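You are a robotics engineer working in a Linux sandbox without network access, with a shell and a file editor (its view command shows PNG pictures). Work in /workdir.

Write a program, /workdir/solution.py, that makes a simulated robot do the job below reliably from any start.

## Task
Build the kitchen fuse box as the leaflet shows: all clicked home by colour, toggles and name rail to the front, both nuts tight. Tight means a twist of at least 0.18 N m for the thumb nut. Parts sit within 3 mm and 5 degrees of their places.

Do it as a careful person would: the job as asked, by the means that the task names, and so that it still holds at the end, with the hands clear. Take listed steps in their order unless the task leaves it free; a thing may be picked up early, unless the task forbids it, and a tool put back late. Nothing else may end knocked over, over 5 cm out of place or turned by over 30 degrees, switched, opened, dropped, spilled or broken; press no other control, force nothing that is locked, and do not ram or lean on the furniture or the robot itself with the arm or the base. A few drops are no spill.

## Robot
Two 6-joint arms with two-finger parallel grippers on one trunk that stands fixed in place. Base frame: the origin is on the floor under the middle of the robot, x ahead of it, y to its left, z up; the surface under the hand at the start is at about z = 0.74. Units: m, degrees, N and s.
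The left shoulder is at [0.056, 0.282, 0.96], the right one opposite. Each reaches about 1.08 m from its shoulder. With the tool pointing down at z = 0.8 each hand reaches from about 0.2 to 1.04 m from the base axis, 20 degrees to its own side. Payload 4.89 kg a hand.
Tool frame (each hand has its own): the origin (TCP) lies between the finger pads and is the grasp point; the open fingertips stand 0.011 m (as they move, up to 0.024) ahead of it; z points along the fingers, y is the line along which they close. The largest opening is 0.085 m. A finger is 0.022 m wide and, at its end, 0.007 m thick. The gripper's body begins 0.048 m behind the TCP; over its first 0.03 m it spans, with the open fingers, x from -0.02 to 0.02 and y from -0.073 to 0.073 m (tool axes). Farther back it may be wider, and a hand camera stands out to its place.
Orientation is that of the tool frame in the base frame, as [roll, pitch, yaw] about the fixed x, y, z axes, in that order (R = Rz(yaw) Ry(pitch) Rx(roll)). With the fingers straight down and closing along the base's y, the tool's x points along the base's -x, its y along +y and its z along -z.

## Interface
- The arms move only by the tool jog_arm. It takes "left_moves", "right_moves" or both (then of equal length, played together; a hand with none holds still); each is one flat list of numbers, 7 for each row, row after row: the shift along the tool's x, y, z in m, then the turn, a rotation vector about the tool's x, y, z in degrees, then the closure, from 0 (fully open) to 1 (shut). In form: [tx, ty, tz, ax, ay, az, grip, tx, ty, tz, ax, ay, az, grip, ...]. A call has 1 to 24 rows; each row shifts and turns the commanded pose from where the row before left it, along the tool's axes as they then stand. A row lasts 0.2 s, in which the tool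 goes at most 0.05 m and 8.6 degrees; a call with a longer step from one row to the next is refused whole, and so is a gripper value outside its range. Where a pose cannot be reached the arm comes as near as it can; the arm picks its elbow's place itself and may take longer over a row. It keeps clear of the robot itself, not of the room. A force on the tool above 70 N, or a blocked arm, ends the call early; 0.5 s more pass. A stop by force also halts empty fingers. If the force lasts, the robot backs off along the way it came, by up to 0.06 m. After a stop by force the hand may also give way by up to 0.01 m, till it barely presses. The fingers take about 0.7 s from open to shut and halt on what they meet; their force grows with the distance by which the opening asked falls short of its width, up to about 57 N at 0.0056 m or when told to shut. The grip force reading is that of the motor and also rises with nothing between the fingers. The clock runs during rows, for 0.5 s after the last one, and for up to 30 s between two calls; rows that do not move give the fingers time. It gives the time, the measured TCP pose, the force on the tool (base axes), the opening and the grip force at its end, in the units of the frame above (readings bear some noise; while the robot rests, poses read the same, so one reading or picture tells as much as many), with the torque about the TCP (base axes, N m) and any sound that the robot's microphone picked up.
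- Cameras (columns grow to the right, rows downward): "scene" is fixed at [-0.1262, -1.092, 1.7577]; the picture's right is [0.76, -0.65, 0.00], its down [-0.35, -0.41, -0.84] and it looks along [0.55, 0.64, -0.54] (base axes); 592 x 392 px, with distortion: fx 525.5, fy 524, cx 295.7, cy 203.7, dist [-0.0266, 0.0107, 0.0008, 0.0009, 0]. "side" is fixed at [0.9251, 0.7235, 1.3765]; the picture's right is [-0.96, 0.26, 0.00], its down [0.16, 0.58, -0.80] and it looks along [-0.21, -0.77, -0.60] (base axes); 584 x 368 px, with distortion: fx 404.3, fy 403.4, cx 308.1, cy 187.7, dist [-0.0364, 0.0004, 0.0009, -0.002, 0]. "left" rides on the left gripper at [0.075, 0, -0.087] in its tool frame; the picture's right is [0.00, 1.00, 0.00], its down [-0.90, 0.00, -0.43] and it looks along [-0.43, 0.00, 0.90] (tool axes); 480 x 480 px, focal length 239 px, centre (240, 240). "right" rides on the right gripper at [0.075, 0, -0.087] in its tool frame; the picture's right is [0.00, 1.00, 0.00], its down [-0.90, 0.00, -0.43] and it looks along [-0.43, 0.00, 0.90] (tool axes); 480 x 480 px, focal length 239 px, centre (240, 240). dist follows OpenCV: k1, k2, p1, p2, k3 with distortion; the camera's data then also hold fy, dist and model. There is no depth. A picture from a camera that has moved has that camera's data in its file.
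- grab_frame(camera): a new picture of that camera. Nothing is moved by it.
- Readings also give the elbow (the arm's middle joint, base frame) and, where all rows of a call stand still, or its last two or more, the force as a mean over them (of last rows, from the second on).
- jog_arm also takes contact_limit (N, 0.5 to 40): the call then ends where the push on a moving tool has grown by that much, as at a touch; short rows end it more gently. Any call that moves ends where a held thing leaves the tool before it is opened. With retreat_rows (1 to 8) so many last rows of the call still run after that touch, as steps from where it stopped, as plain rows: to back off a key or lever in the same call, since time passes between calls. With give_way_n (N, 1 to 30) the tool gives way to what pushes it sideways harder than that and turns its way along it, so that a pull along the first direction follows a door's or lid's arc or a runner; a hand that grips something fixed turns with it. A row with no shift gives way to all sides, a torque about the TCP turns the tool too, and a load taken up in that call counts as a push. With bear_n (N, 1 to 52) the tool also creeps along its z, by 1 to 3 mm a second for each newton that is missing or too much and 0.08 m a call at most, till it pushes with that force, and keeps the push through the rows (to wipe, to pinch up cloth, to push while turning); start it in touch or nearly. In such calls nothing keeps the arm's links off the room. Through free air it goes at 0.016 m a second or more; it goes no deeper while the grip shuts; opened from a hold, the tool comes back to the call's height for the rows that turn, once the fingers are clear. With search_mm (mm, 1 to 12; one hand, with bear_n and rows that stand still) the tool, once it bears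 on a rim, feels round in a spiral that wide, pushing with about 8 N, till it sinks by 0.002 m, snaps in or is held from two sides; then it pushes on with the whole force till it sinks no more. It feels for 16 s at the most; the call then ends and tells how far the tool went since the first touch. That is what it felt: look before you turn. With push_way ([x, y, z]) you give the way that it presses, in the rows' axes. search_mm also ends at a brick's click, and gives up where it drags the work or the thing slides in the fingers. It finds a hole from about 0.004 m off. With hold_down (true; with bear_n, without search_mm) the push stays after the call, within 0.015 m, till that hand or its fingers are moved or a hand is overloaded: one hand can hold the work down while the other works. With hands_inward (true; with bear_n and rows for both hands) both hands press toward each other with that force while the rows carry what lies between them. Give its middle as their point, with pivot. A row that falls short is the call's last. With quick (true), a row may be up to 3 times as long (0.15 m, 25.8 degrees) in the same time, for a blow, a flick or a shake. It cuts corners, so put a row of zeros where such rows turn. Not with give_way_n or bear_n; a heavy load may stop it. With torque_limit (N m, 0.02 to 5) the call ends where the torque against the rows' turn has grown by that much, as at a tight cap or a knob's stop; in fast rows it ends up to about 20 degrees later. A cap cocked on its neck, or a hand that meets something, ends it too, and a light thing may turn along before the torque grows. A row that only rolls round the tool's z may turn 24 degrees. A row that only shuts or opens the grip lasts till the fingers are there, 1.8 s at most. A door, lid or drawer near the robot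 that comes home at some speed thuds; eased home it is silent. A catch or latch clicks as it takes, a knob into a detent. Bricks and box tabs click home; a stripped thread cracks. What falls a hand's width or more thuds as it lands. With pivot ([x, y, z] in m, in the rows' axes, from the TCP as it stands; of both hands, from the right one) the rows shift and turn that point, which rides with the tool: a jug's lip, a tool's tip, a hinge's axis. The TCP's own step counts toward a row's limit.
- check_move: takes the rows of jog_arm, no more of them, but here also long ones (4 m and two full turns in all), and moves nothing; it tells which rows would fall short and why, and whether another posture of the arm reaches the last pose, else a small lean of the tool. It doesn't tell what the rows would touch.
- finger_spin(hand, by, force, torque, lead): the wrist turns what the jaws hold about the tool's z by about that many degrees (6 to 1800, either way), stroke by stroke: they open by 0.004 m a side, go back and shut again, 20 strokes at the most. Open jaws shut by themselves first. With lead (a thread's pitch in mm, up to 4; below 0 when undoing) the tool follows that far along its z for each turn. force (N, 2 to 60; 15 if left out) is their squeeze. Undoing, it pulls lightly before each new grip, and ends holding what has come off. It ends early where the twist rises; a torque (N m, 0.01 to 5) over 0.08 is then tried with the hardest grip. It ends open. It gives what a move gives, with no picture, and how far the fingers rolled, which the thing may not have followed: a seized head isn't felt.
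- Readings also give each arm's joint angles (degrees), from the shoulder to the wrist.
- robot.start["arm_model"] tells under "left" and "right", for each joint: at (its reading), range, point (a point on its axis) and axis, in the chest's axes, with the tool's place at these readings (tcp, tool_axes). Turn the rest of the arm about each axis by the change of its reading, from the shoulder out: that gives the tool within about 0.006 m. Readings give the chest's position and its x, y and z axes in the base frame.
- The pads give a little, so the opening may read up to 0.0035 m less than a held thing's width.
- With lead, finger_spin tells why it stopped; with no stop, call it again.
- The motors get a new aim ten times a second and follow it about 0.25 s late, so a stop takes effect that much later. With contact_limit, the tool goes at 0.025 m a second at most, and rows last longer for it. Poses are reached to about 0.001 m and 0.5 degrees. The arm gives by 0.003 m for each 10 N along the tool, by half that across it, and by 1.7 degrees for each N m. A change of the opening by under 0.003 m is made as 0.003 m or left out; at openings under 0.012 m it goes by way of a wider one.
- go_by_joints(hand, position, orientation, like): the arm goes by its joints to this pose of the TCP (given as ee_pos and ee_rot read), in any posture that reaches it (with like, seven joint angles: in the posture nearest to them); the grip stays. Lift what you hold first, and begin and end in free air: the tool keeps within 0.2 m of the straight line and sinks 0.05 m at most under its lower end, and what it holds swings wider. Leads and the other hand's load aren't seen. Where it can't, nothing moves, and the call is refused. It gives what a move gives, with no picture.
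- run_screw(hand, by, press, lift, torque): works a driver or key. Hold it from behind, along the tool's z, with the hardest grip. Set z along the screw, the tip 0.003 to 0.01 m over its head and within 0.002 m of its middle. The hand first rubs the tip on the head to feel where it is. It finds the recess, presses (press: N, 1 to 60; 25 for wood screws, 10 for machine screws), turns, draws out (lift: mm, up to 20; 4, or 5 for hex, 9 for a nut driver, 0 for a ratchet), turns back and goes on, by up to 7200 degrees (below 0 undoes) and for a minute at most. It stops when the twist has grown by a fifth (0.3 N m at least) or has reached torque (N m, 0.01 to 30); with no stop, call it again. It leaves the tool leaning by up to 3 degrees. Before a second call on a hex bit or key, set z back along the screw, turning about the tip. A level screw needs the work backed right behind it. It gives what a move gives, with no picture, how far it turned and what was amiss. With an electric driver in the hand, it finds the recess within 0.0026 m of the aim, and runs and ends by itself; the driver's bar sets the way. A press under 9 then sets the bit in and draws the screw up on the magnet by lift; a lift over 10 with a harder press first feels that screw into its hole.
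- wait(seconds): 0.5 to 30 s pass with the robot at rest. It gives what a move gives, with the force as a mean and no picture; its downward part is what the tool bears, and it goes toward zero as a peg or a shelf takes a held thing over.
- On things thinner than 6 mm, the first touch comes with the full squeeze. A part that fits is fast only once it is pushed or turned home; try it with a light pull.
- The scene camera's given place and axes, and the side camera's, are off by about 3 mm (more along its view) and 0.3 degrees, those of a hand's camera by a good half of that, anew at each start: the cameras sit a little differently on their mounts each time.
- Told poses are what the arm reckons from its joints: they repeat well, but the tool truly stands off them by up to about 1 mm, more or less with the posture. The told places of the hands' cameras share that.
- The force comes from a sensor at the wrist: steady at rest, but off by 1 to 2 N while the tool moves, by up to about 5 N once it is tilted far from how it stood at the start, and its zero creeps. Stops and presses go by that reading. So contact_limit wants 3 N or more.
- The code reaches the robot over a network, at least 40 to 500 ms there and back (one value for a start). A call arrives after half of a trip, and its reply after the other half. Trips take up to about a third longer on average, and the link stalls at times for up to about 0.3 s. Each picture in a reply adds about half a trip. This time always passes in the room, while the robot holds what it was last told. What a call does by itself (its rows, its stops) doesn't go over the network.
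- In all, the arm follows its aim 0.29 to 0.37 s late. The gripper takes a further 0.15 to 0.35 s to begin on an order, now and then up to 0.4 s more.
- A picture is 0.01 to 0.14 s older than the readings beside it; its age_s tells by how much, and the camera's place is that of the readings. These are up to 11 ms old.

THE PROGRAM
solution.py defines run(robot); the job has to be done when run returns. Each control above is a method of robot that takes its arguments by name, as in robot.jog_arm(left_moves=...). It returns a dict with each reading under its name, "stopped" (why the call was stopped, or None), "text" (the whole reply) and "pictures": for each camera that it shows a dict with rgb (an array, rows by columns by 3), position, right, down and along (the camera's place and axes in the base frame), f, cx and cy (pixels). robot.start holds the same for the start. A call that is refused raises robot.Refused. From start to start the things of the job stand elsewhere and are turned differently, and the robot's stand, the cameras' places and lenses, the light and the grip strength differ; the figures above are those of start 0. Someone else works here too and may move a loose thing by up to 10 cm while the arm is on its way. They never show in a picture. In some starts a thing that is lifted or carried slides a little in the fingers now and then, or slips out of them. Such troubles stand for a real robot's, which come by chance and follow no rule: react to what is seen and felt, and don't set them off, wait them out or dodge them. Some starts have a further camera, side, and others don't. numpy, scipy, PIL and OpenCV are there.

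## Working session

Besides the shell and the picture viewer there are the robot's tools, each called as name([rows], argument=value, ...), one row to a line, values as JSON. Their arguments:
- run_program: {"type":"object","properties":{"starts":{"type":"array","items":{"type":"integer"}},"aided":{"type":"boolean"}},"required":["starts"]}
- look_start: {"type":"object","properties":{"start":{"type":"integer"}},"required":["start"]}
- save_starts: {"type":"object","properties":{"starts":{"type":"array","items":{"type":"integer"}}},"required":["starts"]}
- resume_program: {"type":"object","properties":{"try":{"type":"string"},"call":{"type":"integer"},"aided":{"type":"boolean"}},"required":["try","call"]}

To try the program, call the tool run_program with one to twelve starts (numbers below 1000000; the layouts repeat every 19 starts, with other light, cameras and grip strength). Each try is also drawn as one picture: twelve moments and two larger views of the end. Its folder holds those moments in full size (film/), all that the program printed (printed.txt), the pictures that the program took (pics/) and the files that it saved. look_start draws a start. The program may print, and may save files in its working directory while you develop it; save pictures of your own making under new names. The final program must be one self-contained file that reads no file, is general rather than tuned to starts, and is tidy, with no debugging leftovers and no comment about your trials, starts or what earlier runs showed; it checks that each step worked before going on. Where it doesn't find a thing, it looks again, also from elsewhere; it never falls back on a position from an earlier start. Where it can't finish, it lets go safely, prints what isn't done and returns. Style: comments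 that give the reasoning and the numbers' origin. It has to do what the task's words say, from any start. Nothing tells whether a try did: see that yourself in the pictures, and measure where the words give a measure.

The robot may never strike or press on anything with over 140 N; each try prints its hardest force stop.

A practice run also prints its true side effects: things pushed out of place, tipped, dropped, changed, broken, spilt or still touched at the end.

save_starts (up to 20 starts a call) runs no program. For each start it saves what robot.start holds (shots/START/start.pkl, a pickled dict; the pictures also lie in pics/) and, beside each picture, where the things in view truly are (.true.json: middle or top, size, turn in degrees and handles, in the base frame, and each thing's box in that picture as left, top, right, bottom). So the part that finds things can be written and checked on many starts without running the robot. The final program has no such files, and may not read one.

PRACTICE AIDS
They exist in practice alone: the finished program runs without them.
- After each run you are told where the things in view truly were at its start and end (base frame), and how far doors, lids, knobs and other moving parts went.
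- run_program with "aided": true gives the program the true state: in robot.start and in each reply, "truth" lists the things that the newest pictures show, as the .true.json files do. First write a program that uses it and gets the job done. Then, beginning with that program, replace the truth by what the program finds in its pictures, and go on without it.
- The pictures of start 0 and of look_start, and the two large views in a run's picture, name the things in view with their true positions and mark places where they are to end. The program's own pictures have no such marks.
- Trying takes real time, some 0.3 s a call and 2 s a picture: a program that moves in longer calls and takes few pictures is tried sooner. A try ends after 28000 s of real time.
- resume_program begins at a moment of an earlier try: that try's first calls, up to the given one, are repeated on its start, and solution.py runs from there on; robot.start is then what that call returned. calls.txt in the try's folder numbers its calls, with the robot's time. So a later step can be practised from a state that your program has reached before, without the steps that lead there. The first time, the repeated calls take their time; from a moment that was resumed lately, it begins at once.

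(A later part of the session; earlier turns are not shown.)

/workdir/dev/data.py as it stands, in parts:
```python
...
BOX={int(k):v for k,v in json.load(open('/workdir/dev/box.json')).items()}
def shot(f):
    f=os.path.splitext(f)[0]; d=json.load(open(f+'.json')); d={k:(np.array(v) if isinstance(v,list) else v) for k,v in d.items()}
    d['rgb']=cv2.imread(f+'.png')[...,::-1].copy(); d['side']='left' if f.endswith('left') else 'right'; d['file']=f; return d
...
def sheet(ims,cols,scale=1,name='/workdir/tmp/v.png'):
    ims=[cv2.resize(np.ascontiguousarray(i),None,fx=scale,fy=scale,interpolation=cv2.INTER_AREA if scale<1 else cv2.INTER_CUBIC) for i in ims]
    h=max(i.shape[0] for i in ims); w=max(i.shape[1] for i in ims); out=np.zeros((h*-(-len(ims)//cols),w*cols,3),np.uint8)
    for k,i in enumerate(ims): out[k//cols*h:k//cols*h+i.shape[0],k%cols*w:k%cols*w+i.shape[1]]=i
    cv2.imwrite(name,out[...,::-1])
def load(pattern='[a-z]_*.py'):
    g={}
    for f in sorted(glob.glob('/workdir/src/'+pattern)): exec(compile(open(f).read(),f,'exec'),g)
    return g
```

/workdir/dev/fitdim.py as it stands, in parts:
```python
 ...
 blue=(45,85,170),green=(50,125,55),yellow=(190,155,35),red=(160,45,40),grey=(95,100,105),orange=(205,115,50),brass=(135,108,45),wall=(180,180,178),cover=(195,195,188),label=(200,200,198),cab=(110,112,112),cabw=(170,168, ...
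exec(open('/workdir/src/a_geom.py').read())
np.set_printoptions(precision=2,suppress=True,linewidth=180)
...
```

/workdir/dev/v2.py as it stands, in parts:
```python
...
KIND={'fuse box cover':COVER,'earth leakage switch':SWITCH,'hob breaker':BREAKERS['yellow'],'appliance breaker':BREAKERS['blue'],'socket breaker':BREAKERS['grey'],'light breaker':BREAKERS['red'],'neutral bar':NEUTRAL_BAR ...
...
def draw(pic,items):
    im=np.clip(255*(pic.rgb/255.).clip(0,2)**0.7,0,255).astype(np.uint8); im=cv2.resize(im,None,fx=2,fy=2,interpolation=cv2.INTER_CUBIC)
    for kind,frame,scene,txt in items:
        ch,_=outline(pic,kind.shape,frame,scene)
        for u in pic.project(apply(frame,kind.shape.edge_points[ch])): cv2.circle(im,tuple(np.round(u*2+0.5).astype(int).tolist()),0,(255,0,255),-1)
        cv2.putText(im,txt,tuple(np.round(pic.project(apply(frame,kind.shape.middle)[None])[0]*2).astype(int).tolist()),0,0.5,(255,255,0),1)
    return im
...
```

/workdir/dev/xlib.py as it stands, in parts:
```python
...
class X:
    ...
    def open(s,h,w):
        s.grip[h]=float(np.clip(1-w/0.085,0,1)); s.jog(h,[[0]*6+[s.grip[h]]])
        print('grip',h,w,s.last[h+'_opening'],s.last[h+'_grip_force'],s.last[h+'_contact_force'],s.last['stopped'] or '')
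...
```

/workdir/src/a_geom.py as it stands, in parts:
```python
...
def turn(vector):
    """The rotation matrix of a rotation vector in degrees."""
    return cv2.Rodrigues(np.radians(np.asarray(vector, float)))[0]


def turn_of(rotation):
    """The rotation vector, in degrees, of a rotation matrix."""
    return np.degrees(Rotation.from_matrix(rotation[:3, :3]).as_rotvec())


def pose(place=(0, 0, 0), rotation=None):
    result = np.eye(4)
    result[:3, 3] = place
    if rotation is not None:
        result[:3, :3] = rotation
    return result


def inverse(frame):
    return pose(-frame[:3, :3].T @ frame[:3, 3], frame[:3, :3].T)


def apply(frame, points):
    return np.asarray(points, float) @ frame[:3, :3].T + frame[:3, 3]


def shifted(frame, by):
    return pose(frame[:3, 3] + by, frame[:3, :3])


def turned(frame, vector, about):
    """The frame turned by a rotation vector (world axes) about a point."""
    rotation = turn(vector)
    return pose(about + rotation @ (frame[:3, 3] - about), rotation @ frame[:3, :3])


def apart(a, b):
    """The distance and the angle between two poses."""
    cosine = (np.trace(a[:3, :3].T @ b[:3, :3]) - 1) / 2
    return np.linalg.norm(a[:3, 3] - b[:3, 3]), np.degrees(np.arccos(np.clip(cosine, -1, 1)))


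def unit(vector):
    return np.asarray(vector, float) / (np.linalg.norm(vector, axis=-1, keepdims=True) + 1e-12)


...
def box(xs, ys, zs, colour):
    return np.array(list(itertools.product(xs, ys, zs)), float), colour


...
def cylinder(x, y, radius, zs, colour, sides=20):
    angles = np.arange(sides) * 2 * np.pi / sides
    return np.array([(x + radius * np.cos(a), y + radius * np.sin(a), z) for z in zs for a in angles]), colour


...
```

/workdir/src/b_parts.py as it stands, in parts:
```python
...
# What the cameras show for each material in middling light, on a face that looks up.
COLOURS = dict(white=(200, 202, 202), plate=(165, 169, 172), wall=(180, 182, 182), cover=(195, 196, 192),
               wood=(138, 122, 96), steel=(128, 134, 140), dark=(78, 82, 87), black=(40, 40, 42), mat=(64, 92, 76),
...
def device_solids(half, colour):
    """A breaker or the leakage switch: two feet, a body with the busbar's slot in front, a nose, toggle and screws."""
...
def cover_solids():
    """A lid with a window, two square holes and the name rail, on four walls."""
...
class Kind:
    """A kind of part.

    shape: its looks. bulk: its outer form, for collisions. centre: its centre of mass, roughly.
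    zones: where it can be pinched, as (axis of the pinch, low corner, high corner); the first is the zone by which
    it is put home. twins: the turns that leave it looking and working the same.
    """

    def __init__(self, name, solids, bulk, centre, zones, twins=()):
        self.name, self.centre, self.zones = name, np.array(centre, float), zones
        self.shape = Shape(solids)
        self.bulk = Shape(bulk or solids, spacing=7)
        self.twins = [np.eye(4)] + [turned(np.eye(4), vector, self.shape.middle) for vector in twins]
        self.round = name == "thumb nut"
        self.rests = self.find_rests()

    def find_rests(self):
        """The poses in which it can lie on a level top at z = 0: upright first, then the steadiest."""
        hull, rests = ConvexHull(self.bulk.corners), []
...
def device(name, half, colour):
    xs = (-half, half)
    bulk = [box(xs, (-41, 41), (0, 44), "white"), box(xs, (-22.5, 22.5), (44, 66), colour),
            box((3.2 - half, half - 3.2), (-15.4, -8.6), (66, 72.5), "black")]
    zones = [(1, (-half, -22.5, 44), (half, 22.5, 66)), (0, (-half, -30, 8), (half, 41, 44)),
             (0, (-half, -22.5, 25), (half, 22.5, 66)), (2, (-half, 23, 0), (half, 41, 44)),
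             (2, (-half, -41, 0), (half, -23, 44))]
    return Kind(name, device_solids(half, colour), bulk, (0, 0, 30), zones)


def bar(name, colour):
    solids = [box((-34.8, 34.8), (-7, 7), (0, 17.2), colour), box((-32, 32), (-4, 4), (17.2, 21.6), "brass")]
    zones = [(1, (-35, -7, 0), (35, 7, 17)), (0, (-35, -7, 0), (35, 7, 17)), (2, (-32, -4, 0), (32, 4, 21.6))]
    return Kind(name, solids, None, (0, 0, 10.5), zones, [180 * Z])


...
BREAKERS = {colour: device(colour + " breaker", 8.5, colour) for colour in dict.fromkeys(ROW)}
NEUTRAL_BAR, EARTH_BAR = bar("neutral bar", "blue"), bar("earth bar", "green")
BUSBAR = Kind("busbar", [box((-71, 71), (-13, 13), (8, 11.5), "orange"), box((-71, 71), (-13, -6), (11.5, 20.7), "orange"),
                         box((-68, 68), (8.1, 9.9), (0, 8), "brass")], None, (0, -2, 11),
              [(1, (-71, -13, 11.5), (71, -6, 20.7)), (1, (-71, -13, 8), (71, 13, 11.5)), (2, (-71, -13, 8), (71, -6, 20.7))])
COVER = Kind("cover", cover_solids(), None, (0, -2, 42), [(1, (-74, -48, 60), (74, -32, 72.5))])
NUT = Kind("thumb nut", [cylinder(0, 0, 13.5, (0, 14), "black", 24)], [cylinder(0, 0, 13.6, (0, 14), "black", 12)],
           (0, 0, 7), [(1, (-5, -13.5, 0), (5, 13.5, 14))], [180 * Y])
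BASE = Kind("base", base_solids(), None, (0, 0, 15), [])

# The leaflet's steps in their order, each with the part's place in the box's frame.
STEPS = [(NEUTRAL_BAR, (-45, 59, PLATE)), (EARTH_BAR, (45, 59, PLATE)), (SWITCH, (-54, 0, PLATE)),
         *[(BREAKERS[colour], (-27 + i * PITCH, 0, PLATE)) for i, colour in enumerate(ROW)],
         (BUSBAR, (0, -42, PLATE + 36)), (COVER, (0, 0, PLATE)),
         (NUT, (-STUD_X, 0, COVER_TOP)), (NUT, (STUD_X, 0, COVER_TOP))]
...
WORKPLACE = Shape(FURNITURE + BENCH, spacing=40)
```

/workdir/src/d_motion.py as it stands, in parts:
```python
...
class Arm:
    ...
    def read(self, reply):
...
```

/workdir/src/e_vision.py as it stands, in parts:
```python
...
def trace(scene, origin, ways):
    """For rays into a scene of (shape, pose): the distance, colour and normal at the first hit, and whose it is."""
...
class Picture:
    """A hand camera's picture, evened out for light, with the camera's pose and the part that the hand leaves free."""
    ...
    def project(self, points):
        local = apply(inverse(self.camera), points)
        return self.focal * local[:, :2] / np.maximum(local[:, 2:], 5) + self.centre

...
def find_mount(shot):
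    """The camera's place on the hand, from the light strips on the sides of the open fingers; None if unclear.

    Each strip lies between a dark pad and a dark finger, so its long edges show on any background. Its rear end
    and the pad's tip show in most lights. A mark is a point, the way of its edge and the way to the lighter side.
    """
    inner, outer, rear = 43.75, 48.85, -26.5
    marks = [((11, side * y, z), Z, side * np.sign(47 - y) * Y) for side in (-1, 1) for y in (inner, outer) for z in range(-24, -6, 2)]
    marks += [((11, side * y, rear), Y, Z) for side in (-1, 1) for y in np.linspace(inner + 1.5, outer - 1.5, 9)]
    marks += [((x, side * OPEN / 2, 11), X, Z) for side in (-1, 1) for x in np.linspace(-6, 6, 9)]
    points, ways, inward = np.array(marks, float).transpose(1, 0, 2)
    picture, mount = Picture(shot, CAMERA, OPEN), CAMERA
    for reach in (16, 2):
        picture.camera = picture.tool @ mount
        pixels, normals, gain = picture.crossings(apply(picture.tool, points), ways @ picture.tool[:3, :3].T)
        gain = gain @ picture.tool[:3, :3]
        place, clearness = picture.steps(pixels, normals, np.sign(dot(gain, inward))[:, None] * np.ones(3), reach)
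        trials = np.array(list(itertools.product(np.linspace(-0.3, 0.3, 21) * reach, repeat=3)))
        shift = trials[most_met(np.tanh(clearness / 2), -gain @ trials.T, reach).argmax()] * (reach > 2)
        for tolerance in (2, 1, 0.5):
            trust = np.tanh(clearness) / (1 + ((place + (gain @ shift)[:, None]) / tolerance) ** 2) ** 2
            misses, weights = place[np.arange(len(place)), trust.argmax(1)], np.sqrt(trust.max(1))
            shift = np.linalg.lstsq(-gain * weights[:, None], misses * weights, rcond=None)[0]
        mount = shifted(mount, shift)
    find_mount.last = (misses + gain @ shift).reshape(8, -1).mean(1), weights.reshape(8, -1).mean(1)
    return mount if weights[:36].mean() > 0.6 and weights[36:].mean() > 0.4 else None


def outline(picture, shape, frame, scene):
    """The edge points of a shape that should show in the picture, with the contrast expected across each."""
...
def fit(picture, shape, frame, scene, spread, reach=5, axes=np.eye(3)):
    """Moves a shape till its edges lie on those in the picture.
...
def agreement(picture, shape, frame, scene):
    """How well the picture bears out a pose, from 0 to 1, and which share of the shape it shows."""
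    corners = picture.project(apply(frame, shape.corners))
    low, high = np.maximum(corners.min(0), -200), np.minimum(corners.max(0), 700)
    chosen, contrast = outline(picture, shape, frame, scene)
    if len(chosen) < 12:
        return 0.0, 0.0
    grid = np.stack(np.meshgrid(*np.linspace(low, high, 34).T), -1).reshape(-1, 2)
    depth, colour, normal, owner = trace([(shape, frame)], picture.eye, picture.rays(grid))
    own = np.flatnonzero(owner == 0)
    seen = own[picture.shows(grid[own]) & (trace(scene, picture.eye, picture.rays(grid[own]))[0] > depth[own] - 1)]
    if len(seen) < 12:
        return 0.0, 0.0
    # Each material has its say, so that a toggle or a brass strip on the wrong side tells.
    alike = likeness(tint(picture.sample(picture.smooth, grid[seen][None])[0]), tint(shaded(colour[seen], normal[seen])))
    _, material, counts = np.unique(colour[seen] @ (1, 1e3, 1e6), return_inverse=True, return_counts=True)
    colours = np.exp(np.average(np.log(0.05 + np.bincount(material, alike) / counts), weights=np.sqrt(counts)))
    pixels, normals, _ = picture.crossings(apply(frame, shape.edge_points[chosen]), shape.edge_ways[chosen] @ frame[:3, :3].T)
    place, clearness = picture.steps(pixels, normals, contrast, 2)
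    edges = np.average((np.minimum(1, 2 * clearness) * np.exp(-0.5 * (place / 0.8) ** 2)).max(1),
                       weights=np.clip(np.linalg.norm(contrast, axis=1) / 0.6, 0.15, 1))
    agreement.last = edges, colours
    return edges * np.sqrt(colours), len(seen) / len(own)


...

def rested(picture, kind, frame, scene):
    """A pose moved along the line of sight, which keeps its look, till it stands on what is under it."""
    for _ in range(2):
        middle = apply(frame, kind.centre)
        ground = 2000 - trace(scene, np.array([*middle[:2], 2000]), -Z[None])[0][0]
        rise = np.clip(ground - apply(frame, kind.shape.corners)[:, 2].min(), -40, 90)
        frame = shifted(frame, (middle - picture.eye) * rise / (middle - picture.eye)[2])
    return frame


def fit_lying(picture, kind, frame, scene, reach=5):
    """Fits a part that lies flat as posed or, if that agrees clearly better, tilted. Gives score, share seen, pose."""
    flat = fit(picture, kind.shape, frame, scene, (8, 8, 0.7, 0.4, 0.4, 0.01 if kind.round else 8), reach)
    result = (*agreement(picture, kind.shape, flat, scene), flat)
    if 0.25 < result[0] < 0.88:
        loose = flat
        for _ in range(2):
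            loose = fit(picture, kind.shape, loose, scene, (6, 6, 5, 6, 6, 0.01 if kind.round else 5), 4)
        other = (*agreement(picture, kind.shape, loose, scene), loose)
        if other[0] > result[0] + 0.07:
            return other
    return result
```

```bash
cd /workdir; python - <<'E'
s=open('src/b_parts.py').read()
old=s[s.index('COLOURS = dict'):s.index('ROW = [')]
new='''COLOURS = dict(white=(198, 200, 202), plate=(180, 184, 187), wall=(186, 188, 188), cover=(195, 196, 192),
               wood=(142, 127, 104), steel=(148, 154, 160), dark=(94, 98, 104), black=(50, 51, 53), mat=(64, 92, 76),
               table=(150, 160, 155), blue=(60, 103, 178), green=(64, 126, 72), yellow=(218, 179, 49),
               red=(164, 67, 64), grey=(119, 124, 132), orange=(205, 116, 56), brass=(121, 104, 57))
'''
s=s.replace(old,new)
s=s.replace('''    it is put home. twins: the turns that leave it looking and working the same.
    """

    def __init__(self, name, solids, bulk, centre, zones, twins=()):
        self.name, self.centre, self.zones = name, np.array(centre, float), zones
''','''    it is put home. twins: the turns that leave it looking and working the same. entry: the way into its place, as
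    offsets from there. caught: from this height over its place on, it is caught between the sides that guide it.
    """

    def __init__(self, name, solids, bulk, centre, zones, twins=(), entry=(), caught=0):
        self.name, self.centre, self.zones = name, np.array(centre, float), zones
        self.entry, self.caught = np.array(entry, float), caught
''')
s=s.replace('''    return Kind(name, device_solids(half, colour), bulk, (0, 0, 30), zones)
''','''    # It goes down 4 mm to the right of its place till it is beside its left neighbour, and only then closes the gap.
    return Kind(name, device_solids(half, colour), bulk, (0, 0, 30), zones, entry=[(4, 0, 82), (4, 0, 25), (0, 0, 23)], caught=4.5)
''')
s=s.replace('''zones, [180 * Z])''','''zones, [180 * Z], entry=[(0, 0, 32), (0, 0, 13)], caught=4)''')
old=s[s.index('BUSBAR = Kind'):s.index('BASE = Kind')]
new='''BUSBAR = Kind("busbar", [box((-71, 71), (-13, 13), (8, 11.5), "orange"), box((-71, 71), (-13, -6), (11.5, 20.7), "orange"),
                         box((-68, 68), (8.1, 9.9), (0, 8), "brass")], None, (0, -2, 11),
              [(1, (-71, -13, 11.5), (71, -6, 20.7)), (1, (-71, -13, 8), (71, 13, 11.5)), (2, (-71, -13, 8), (71, -6, 20.7))],
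              entry=[(0, -4, 45), (0, 0, 15)], caught=6)
BUSBAR.rests[0] = pose(12.7 * Z)  # upright, it hangs by its flange in a slotted rest
COVER = Kind("cover", cover_solids(), None, (0, -2, 42), [(1, (-74, -48, 60), (74, -32, 72.5))],
             entry=[(0, 0, 92), (0, 0, 23)], caught=6)
# A nut is turned by its upper half, so that the fingers pass over the breakers beside it.
NUT = Kind("thumb nut", [cylinder(0, 0, 13.5, (0, 14), "black", 24)], [cylinder(0, 0, 13.6, (0, 14), "black", 12)],
           (0, 0, 7), [(1, (-6, -13.5, 6.5), (6, 13.5, 14)), (1, (-6, -13.5, 0), (6, 13.5, 14))],
           [180 * Y, *np.outer(range(30, 360, 30), Z)], entry=[(0, 0, 40), (0, 0, 21)], caught=10.5)
'''
s=s.replace(old,new)
s=s.replace('''    angles = np.arange(sides) * 2''','''    angles = np.arange(sides) * 2''')
open('src/b_parts.py','w').write(s)
s=open('src/a_geom.py').read()
s=s.replace("angles = np.arange(sides) * 2 * np.pi / sides","angles = (np.arange(sides) + 0.5) * 2 * np.pi / sides")
open('src/a_geom.py','w').write(s)

s=open('src/e_vision.py').read()
s=s.replace("np.log(0.05 + np.bincount","np.log(0.01 + np.bincount")
s=s.replace("    agreement.last = edges, colours\n","    agreement.last = edges, colours  #D\n")
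s=s.replace("    find_mount.last = (misses + gain @ shift).reshape(8, -1).mean(1), weights.reshape(8, -1).mean(1)\n","")
old=s[s.index('def rested'):]
new='''def rested(picture, kind, frame, scene):
    """A pose moved along the line of sight, which keeps its look, till it stands on what is under it."""
    sunk = 8 if kind is BUSBAR and frame[2, 2] > 0.99 else 0  # its blade is in a slot
    for _ in range(2):
        middle, points = apply(frame, kind.centre), apply(frame, kind.bulk.edge_points)
        above = middle + 1e4 * Z
        ground = above[2] - np.percentile(trace(scene, above, unit(0.6 * points + 0.4 * middle - above))[0], 35)
        rise = np.clip(ground - sunk - points[:, 2].min(), -40, 90)
        frame = shifted(frame, (middle - picture.eye) * rise / (middle - picture.eye)[2])
    return frame


def lookalikes(kind, frame):
    """A pose, and those turned by half a turn that have the same outline but differ in a toggle, rail or strip."""
    middle, frames = apply(frame, kind.shape.middle), [frame]
    for axis in (frame[:3, 2], Z):
        other = turned(frame, 180 * axis, middle)
        if all(apart(known @ twin, other)[1] > 40 for known in frames for twin in kind.twins):
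            frames.append(other)
    return frames


def judged(picture, kind, frame, scene):
    return (*agreement(picture, kind.shape, frame, scene), frame)


def best_of(results):
    return max(results, key=lambda result: result[0])


def fit_lying(picture, kind, frame, scene, reach=5):
    """Fits a part that lies about as posed, either way round. Gives the score, the share seen and the pose.

    It is taken to keep its height and tilt, unless the picture clearly says otherwise.
    """
    spin = 0.01 if kind.round and frame[2, 2] > 0.9 else 8
    result = best_of(judged(picture, kind, fit(picture, kind.shape, start, scene, (8, 8, 0.7, 0.4, 0.4, spin), reach), scene)
                     for start in lookalikes(kind, frame))
    if 0.25 < result[0] < 0.88:
        loose = result[2]
        for _ in range(2):
            loose = fit(picture, kind.shape, loose, scene, (6, 6, 5, 6, 6, spin), 4)
        other = judged(picture, kind, loose, scene)
        if other[0] > result[0] + 0.07:
            return other
    return result


def fit_held(picture, kind, frame, scene):
    """Fits a part between the pads. These leave it free only to slide along them and to swing about their axis."""
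    axes, spread = picture.tool[:3, :3], (3, 0.4, 3, 0.6, 0.3 if kind.round else 4, 0.01 if kind.round else 0.6)
    result = judged(picture, kind, fit(picture, kind.shape, frame, scene, spread, 8, axes), scene)
    if result[0] < 0.55:
        pads = apply(picture.tool, 15 * Z)
        starts = [shifted(turned(frame, swing * axes[:, 1], pads), -drop * Z) for swing in (0, -9, 9, -20, 20) for drop in (0, 5, 11)]
        starts += lookalikes(kind, frame)[1:]
        other = best_of(judged(picture, kind, fit(picture, kind.shape, start, scene, np.multiply(spread, 1.5), 8, axes), scene)
                        for start in starts)
        if other[0] > result[0] + 0.1:
            return other
    return result
'''
s=s.replace(old,new)
open('src/e_vision.py','w').write(s)
E
cd dev; export OMP_NUM_THREADS=1 OPENBLAS_NUM_THREADS=1; ls ../runs/005_start2/*.pkl ../runs/005_start3/*.pkl | xargs -n1 basename | tr '\n' ' '; python - <<'E'
from v2 import *
for k in dict.fromkeys(KIND.values()): print(k.name,[(np.round(r[2,:3],2).tolist(),round(r[2,3],1)) for r in k.rests])
E
```

```text
brk0_a.pkl brk0_b.pkl brk1_a.pkl brk1_b.pkl brk2_a.pkl brk2_b.pkl brk3_a.pkl brk3_b.pkl brk4_a.pkl brk4_b.pkl brk5_a.pkl brk5_b.pkl bus_a.pkl bus_b.pkl cover_a.pkl cover_b.pkl nbar_a.pkl nbar_b.pkl nut_a.pkl nut_b.pkl nut_c0.pkl nut_c1.pkl rcd_a.pkl rcd_b.pkl brk0_a.pkl brk0_b.pkl brk1_a.pkl brk1_b.pkl brk2_a.pkl brk2_b.pkl brk3_a.pkl brk3_b.pkl brk4_a.pkl brk4_b.pkl brk5_a.pkl brk5_b.pkl bus_a.pkl bus_b.pkl cover_a.pkl cover_b.pkl nut_a.pkl nut_b.pkl nut_c0.pkl nut_c1.pkl rcd_a.pkl rcd_b.pkl cover [([0.0, 0.0, 1.0], np.float64(0.0)), ([0.0, -0.11, -0.99], np.float64(68.4)), ([0.0, 1.0, 0.0], np.float64(78.0)), ([0.0, -1.0, 0.0], np.float64(78.0))]
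earth leakage switch [([0.0, 0.0, 1.0], np.float64(0.0)), ([1.0, 0.0, 0.0], np.float64(17.5)), ([-1.0, 0.0, 0.0], np.float64(17.5)), ([-0.0, -0.2, -0.98], np.float64(69.2)), ([0.0, 1.0, 0.0], np.float64(41.0)), ([0.0, -1.0, 0.0], np.float64(41.0)), ([-0.0, 0.77, -0.64], np.float64(59.7)), ([-0.0, -0.77, -0.64], np.float64(59.7))]
yellow breaker [([0.0, 0.0, 1.0], np.float64(0.0)), ([1.0, 0.0, 0.0], np.float64(8.5)), ([-1.0, 0.0, 0.0], np.float64(8.5)), ([-0.0, 0.77, -0.64], np.float64(59.7)), ([-0.0, -0.77, -0.64], np.float64(59.7)), ([0.0, 1.0, 0.0], np.float64(41.0)), ([0.0, -1.0, 0.0], np.float64(41.0)), ([-0.0, -0.2, -0.98], np.float64(69.2))]
blue breaker [([0.0, 0.0, 1.0], np.float64(0.0)), ([1.0, 0.0, 0.0], np.float64(8.5)), ([-1.0, 0.0, 0.0], np.float64(8.5)), ([-0.0, 0.77, -0.64], np.float64(59.7)), ([-0.0, -0.77, -0.64], np.float64(59.7)), ([0.0, 1.0, 0.0], np.float64(41.0)), ([0.0, -1.0, 0.0], np.float64(41.0)), ([-0.0, -0.2, -0.98], np.float64(69.2))]
grey breaker [([0.0, 0.0, 1.0], np.float64(0.0)), ([1.0, 0.0, 0.0], np.float64(8.5)), ([-1.0, 0.0, 0.0], np.float64(8.5)), ([-0.0, 0.77, -0.64], np.float64(59.7)), ([-0.0, -0.77, -0.64], np.float64(59.7)), ([0.0, 1.0, 0.0], np.float64(41.0)), ([0.0, -1.0, 0.0], np.float64(41.0)), ([-0.0, -0.2, -0.98], np.float64(69.2))]
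red breaker [([0.0, 0.0, 1.0], np.float64(0.0)), ([1.0, 0.0, 0.0], np.float64(8.5)), ([-1.0, 0.0, 0.0], np.float64(8.5)), ([-0.0, 0.77, -0.64], np.float64(59.7)), ([-0.0, -0.77, -0.64], np.float64(59.7)), ([0.0, 1.0, 0.0], np.float64(41.0)), ([0.0, -1.0, 0.0], np.float64(41.0)), ([-0.0, -0.2, -0.98], np.float64(69.2))]
neutral bar [([0.0, 0.0, 1.0], np.float64(0.0)), ([0.0, 1.0, 0.0], np.float64(7.0)), ([-0.0, 0.0, -1.0], np.float64(21.6)), ([1.0, 0.0, 0.0], np.float64(34.8))]
earth bar [([0.0, 0.0, 1.0], np.float64(0.0)), ([0.0, 1.0, 0.0], np.float64(7.0)), ([-0.0, 0.0, -1.0], np.float64(21.6)), ([1.0, 0.0, 0.0], np.float64(34.8))]
busbar [([0.0, 0.0, 1.0], np.float64(12.7)), ([0.0, 0.35, 0.94], np.float64(-2.9)), ([-0.0, -0.44, -0.9], np.float64(16.0)), ([0.0, 1.0, 0.0], np.float64(13.0)), ([0.0, -0.93, 0.36], np.float64(9.2))]
thumb nut [([0.0, 0.0, 1.0], np.float64(0.0)), ([1.0, -0.0, 0.0], np.float64(13.1))]
base [([0.0, 0.0, 1.0], np.float64(0.0)), ([-0.0, 0.68, -0.73], np.float64(74.0)), ([-0.0, -0.68, -0.73], np.float64(74.0)), ([0.95, 0.0, -0.32], np.float64(128.7)), ([-0.95, 0.0, -0.32], np.float64(128.7))]
```

```bash
cd /workdir/dev; export OMP_NUM_THREADS=1 OPENBLAS_NUM_THREADS=1; cat > v9.py <<'E'
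from v2 import *
tags=['nbar',None,'rcd']+[f'brk{k}' for k in range(6)]+['bus','cover','nut']
ims=[]
for s in (2,3):
    st=pickle.load(open(f'../shots/{s}/start.pkl','rb')); 
    M={h:find_mount(shot(glob.glob(f'../runs/005_start{s}/pics/000_{h}.png')[0])) if glob.glob(f'../runs/005_start{s}/pics/000_{h}.png') else find_mount(st['pictures'][h]) for h in('left','right')}
    B=pose((*BOX[s],750.8),turn(-90*Z)); home=[]
    for tag,(kind,place) in zip(tags,STEPS):
        fn=f'../runs/005_start{s}/{tag}_a.pkl'
        if not os.path.exists(fn): continue
        p=pickle.load(open(fn,'rb')); h='left' if tag in('bus','cover','nut') else 'right'
        pic=Picture(p,M[h],p['opening']*1000); goal=B@pose(place)
        c=min((np.array(t['centre'])*1000 for t in p['truth'] if KIND.get(t['name']) is kind),key=lambda c:np.linalg.norm(c-pic.tool[:3,3]))
        f0=pose(c-B[:3,:3]@kind.shape.middle,B[:3,:3]); scene=[(WORKPLACE,B),(BASE.shape,B)]+home
        out=[]
        for d,sw in(((0,0,0),0),((0,2,3),0),((0,-3,6),8),((0,0,10),-15)):
            t=time.time(); sc,sh,f=fit_held(pic,kind,shifted(turned(f0,sw*pic.tool[:3,1],apply(pic.tool,15*Z)),np.array(d)*(1,1,1)),scene); out.append((round(sc,2),round(apart(f,fb if out else f)[0],1),round(time.time()-t,2)))
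            if len(out)==1: fb=f; shb=sh
        sc2=[(WORKPLACE,B),(kind.shape,fb)]+home; t=time.time()
        b=fit(pic,BASE.shape,shifted(B,(1.5,-1.5,0)),sc2,(3,3,1,.2,.2,1.5),7); ab=agreement(pic,BASE.shape,b,sc2)
        print(s,tag,'share %.2f'%shb,out,'d',(inverse(f0)@fb)[:3,3],turn_of(inverse(f0)@fb),'| base',np.round(np.array(ab)*100),(inverse(B)@b)[:3,3],turn_of(inverse(B)@b),'%.2f'%(time.time()-t))
        if s==2 and tag in('nbar','brk1','bus','cover','nut','rcd'): ims.append(draw(pic,[(kind,fb,scene,''),(BASE,b,sc2,'')]))
        home.append((kind.shape,goal))
sheet(ims,3,0.5)
E
python v9.py | sed 's/np.float64//g'
```

```text
2 nbar share 0.89 [((0.59), (0.0), 0.02), ((0.54), (7.5), 0.21), ((0.6), (0.9), 0.21), ((0.61), (0.4), 0.21)] d [ 4.  -0.8 -4.3] [ 0.2 -2.3  0. ] | base [57. 66.] [ 0.3 -0.7  0.2] [-0.  -0.2 -0. ] 0.04
2 rcd share 0.79 [((0.53), (0.0), 0.62), ((0.52), (0.0), 0.62), ((0.53), (0.0), 0.62), ((0.47), (4.3), 0.47)] d [ 0.2 -0.7  0.3] [ 0.1 -0.4  0.2] | base [74. 56.] [ 0.1 -0.3 -0.2] [-0.1 -0.3 -0. ] 0.03
2 brk0 share 0.78 [((0.65), (0.0), 0.03), ((0.57), (0.5), 0.03), ((0.66), (0.1), 0.52), ((0.56), (1.5), 0.4)] d [ 0.3 -0.6  0.4] [ 0.  -1.2  0.1] | base [76. 53.] [ 0.1 -0.1 -0.1] [-0.  -0.2 -0. ] 0.04
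2 brk1 share 0.78 [((0.56), (0.0), 0.04), ((0.56), (0.1), 0.03), ((0.58), (0.5), 0.53), ((0.55), (0.3), 0.43)] d [ 0.  -0.8  0.8] [-0.1 -0.5  0. ] | base [79. 54.] [-0.2  0.3 -0.1] [-0.  -0.3 -0.1] 0.04
2 brk2 share 0.79 [((0.57), (0.0), 0.04), ((0.53), (0.5), 0.57), ((0.57), (0.1), 0.5), ((0.54), (0.5), 0.41)] d [ 0.3 -0.6  0.6] [-0.  -1.3  0. ] | base [83. 52.] [-0.4  0.6 -0.3] [-0.1 -0.2 -0. ] 0.04
2 brk3 share 0.78 [((0.55), (0.0), 0.03), ((0.55), (0.5), 0.56), ((0.56), (0.6), 0.54), ((0.53), (1.3), 0.43)] d [ 0.  -1.2  0.4] [ 0.  -0.5  0. ] | base [83. 44.] [-0.5 -0.1 -0.7] [-0.  -0.2 -0.1] 0.04
2 brk4 share 0.78 [((0.55), (0.0), 0.03), ((0.55), (0.2), 0.03), ((0.55), (0.2), 0.58), ((0.55), (0.1), 0.46)] d [-0.5 -0.7  0.5] [-0.1  0.1 -0.3] | base [78. 27.] [-0.1  0.4 -0.5] [ 0.  -0.1 -0.1] 0.05
2 brk5 share 0.78 [((0.62), (0.0), 0.04), ((0.62), (0.1), 0.03), ((0.62), (0.1), 0.53), ((0.63), (0.2), 0.42)] d [ 0.4 -0.7  0.4] [ 0.4 -0.3  0.1] | base [80. 20.] [-0.5  0.5 -0.6] [-0.  -0.1 -0. ] 0.05
2 bus share 0.70 [((0.64), (0.0), 0.03), ((0.64), (6.2), 0.03), ((0.74), (6.8), 0.03), ((0.74), (1.8), 0.48)] d [ 0.2 -2.  -0.7] [ 0.4 -1.2  0.1] | base [75. 48.] [ 0.4 -0.1  0.8] [ 0.1 -0.2 -0.1] 0.05
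2 cover share 0.74 [((0.61), (0.0), 0.06), ((0.56), (5.6), 0.05), ((0.63), (0.7), 0.89), ((0.43), (6.5), 0.76)] d [ 2.  -1.7  1.7] [0.  0.1 0. ] | base [47.  3.] [0.5 0.1 0.8] [ 0.   0.  -0.1] 0.06
2 nut share 0.92 [((0.73), (0.0), 0.01), ((0.7), (0.3), 0.01), ((0.72), (0.3), 0.23), ((0.75), (7.6), 0.19)] d [ 0.8 -0.9 -0.2] [ 0.  -0.1  0. ] | base [92.  6.] [-0.3 -0.4  0. ] [ 0.  -0.  -0.1] 0.06
3 rcd share 0.80 [((0.49), (0.0), 0.58), ((0.48), (0.1), 0.59), ((0.49), (0.0), 0.55), ((0.48), (0.4), 0.46)] d [ 0.6  0.1 -0.6] [-0.1 -0.2  0.1] | base [72. 59.] [ 1.2 -0.1 -0.3] [-0.1 -0.1 -0. ] 0.03
3 brk0 share 0.77 [((0.46), (0.0), 0.61), ((0.45), (0.4), 0.62), ((0.46), (0.0), 0.59), ((0.41), (1.8), 0.43)] d [ 0.2  0.1 -0.4] [-0.2 -0.3 -0. ] | base [76. 56.] [ 0.3 -0.1 -0.2] [-0.1 -0.2 -0.1] 0.05
3 brk1 share 0.78 [((0.43), (0.0), 0.56), ((0.44), (0.2), 0.55), ((0.43), (2.3), 0.53), ((0.4), (1.4), 0.43)] d [ 0.2 -0.  -0.5] [-0.3 -0.2 -0. ] | base [76. 57.] [ 0.2  0.2 -0.4] [-0.  -0.2 -0.1] 0.03
3 brk2 share 0.79 [((0.5), (0.0), 0.65), ((0.51), (0.1), 0.67), ((0.5), (0.0), 0.62), ((0.5), (0.1), 0.42)] d [ 0.4 -0.2 -0.8] [-0.3 -0.1  0.1] | base [80. 57.] [ 0.1  0.6 -0.4] [-0.  -0.1 -0.1] 0.05
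3 brk3 share 0.78 [((0.47), (0.0), 0.56), ((0.47), (0.1), 0.53), ((0.47), (0.1), 0.53), ((0.47), (0.1), 0.43)] d [ 0.9 -0.3 -0.3] [-0.  -0.2  0.2] | base [81. 46.] [ 0.2  0.8 -0.5] [-0.  -0.1 -0. ] 0.03
3 brk4 share 0.82 [((0.46), (0.0), 0.71), ((0.46), (0.1), 0.71), ((0.37), (7.1), 0.66), ((0.46), (0.1), 0.49)] d [ 0.5  0.4 -0.1] [-0.3  0.  -0.1] | base [79. 31.] [ 0.1  0.9 -0.7] [-0.  -0.1 -0. ] 0.06
3 brk5 share 0.79 [((0.5), (0.0), 0.59), ((0.5), (0.1), 0.6), ((0.5), (0.0), 0.58), ((0.41), (5.1), 0.45)] d [ 0.1  0.4 -0.6] [-0.2  0.   0.1] | base [82. 24.] [ 0.2  0.7 -0.3] [-0.  -0.1 -0.1] 0.06
3 bus share 0.69 [((0.8), (0.0), 0.03), ((0.75), (8.1), 0.03), ((0.63), (8.0), 0.03), ((0.62), (11.3), 0.03)] d [ 0.7 -0.5 -2.5] [-0.2 -0.5 -0.3] | base [53. 50.] [1.7 1.  0.6] [ 0.2  0.  -0.2] 0.07
3 cover share 0.73 [((0.51), (0.0), 0.81), ((0.58), (7.1), 0.05), ((0.5), (0.6), 0.83), ((0.49), (1.9), 0.73)] d [ 1.9 -0.2  0.9] [ 0.2  0.1 -0.1] | base [25.  6.] [-0.3 -1.3 -0. ] [ 0. -0.  0.] 0.05
3 nut share 0.94 [((0.77), (0.0), 0.01), ((0.78), (0.1), 0.01), ((0.76), (0.3), 0.23), ((0.76), (7.4), 0.19)] d [-1.4  0.5 -0.5] [ 0.  -0.1 -0. ] | base [92.  6.] [1.1 0.9 0. ] [-0.   0.  -0.2] 0.06
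```

View /workdir/tmp/v.png

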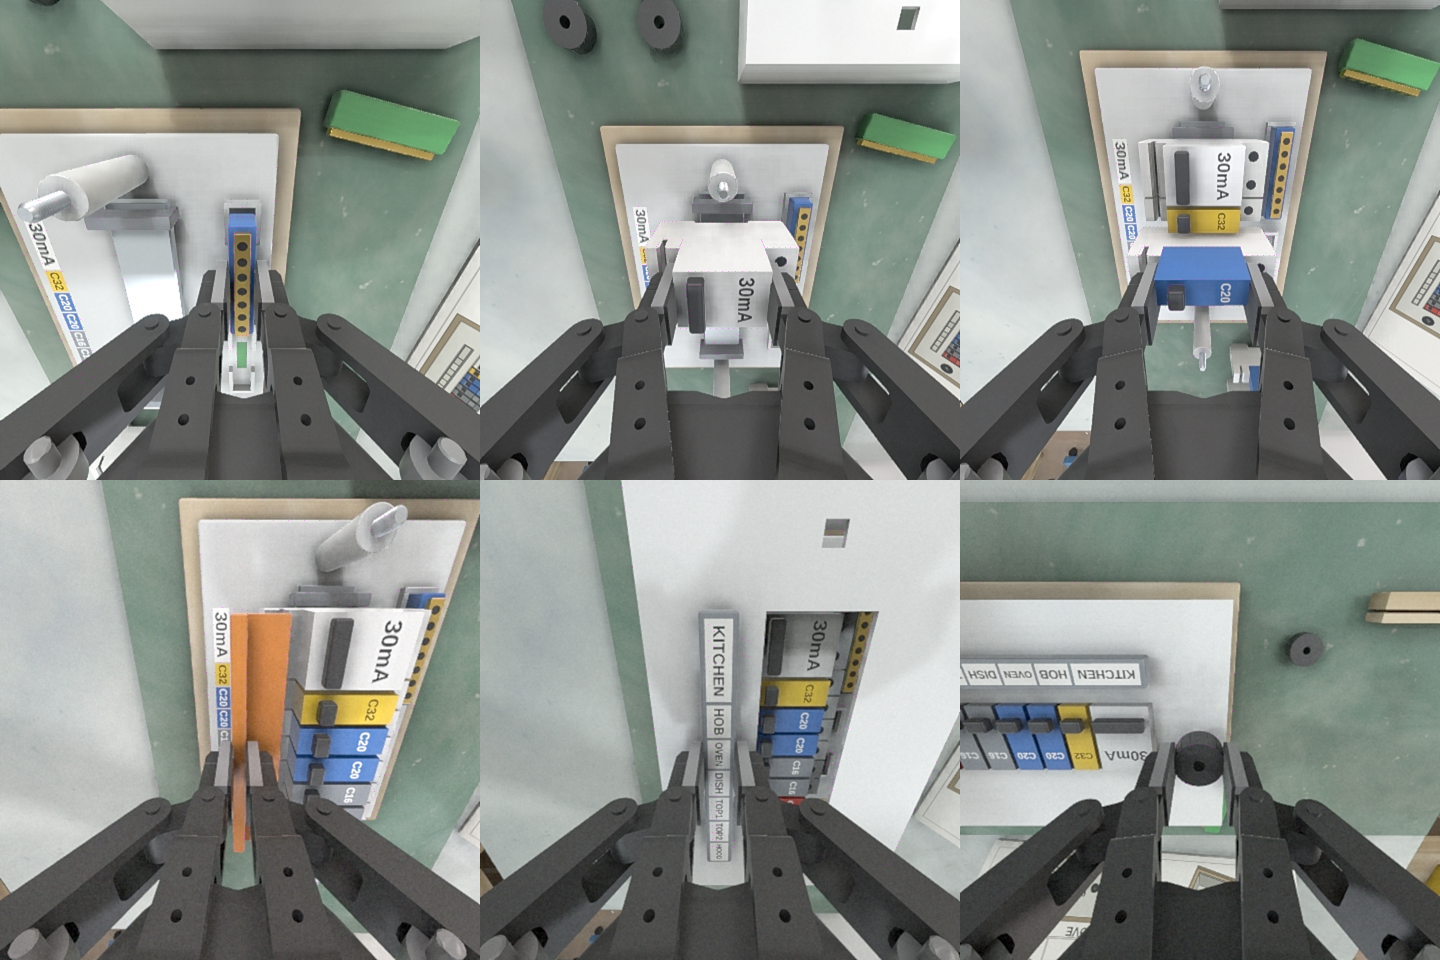

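```bash
cd /workdir/dev; export OMP_NUM_THREADS=1 OPENBLAS_NUM_THREADS=1; cat > v10.py <<'E'
from v2 import *
def zoom(pic,items,c0,c1,r0,r1,k=3):
    im=np.clip(255*(pic.rgb/255.).clip(0,2)**0.7,0,255).astype(np.uint8); im[pic.free==0]=(im[pic.free==0]*0.7+np.array([40,0,0])).astype(np.uint8)
    im=cv2.resize(im[r0:r1,c0:c1],None,fx=k,fy=k,interpolation=cv2.INTER_CUBIC)
    for shape,frame,scene in items:
        ch,_=outline(pic,shape,frame,scene)
        for u in pic.project(apply(frame,shape.edge_points[ch])): cv2.circle(im,tuple(np.round((u-(c0,r0)+0.5)*k-0.5).astype(int).tolist()),1,(255,0,255),-1)
    return im
if __name__=='__main__':
  ims=[]
  for s,tag,kind in((2,'nbar',NEUTRAL_BAR),(2,'bus',BUSBAR),(3,'brk1',BREAKERS['blue'])):
    M={h:find_mount(shot(glob.glob(f'../runs/005_start{s}/pics/000_{h}.png')[0])) for h in('left','right')}
    B=pose((*BOX[s],750.8),turn(-90*Z)); p=pickle.load(open(f'../runs/005_start{s}/{tag}_a.pkl','rb')); h='left' if tag in('bus','cover','nut') else 'right'
    pic=Picture(p,M[h],p['opening']*1000)
    c=min((np.array(t['centre'])*1000 for t in p['truth'] if KIND.get(t['name']) is kind),key=lambda c:np.linalg.norm(c-pic.tool[:3,3]))
    f0=pose(c-B[:3,:3]@kind.shape.middle,B[:3,:3]); scene=[(WORKPLACE,B),(BASE.shape,B)]
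    sc,sh,f=fit_held(pic,kind,f0,scene); print(agreement(pic,kind.shape,f,scene),agreement.last)
    ims.append(zoom(pic,[(kind.shape,f,scene)],170,310,120,400))
  sheet(ims,3)
E
python v10.py
```

```text
(np.float64(0.5906456483435427), 0.8862212943632568) (np.float64(0.8118381120880612), np.float64(0.529316151220979))
(np.float64(0.6602142286019295), 0.7042755344418052) (np.float64(0.7433981389180199), np.float64(0.7887272043821425))
(np.float64(0.41071081843494867), 0.8125) (np.float64(0.579810194859345), np.float64(0.501765261442039))
```

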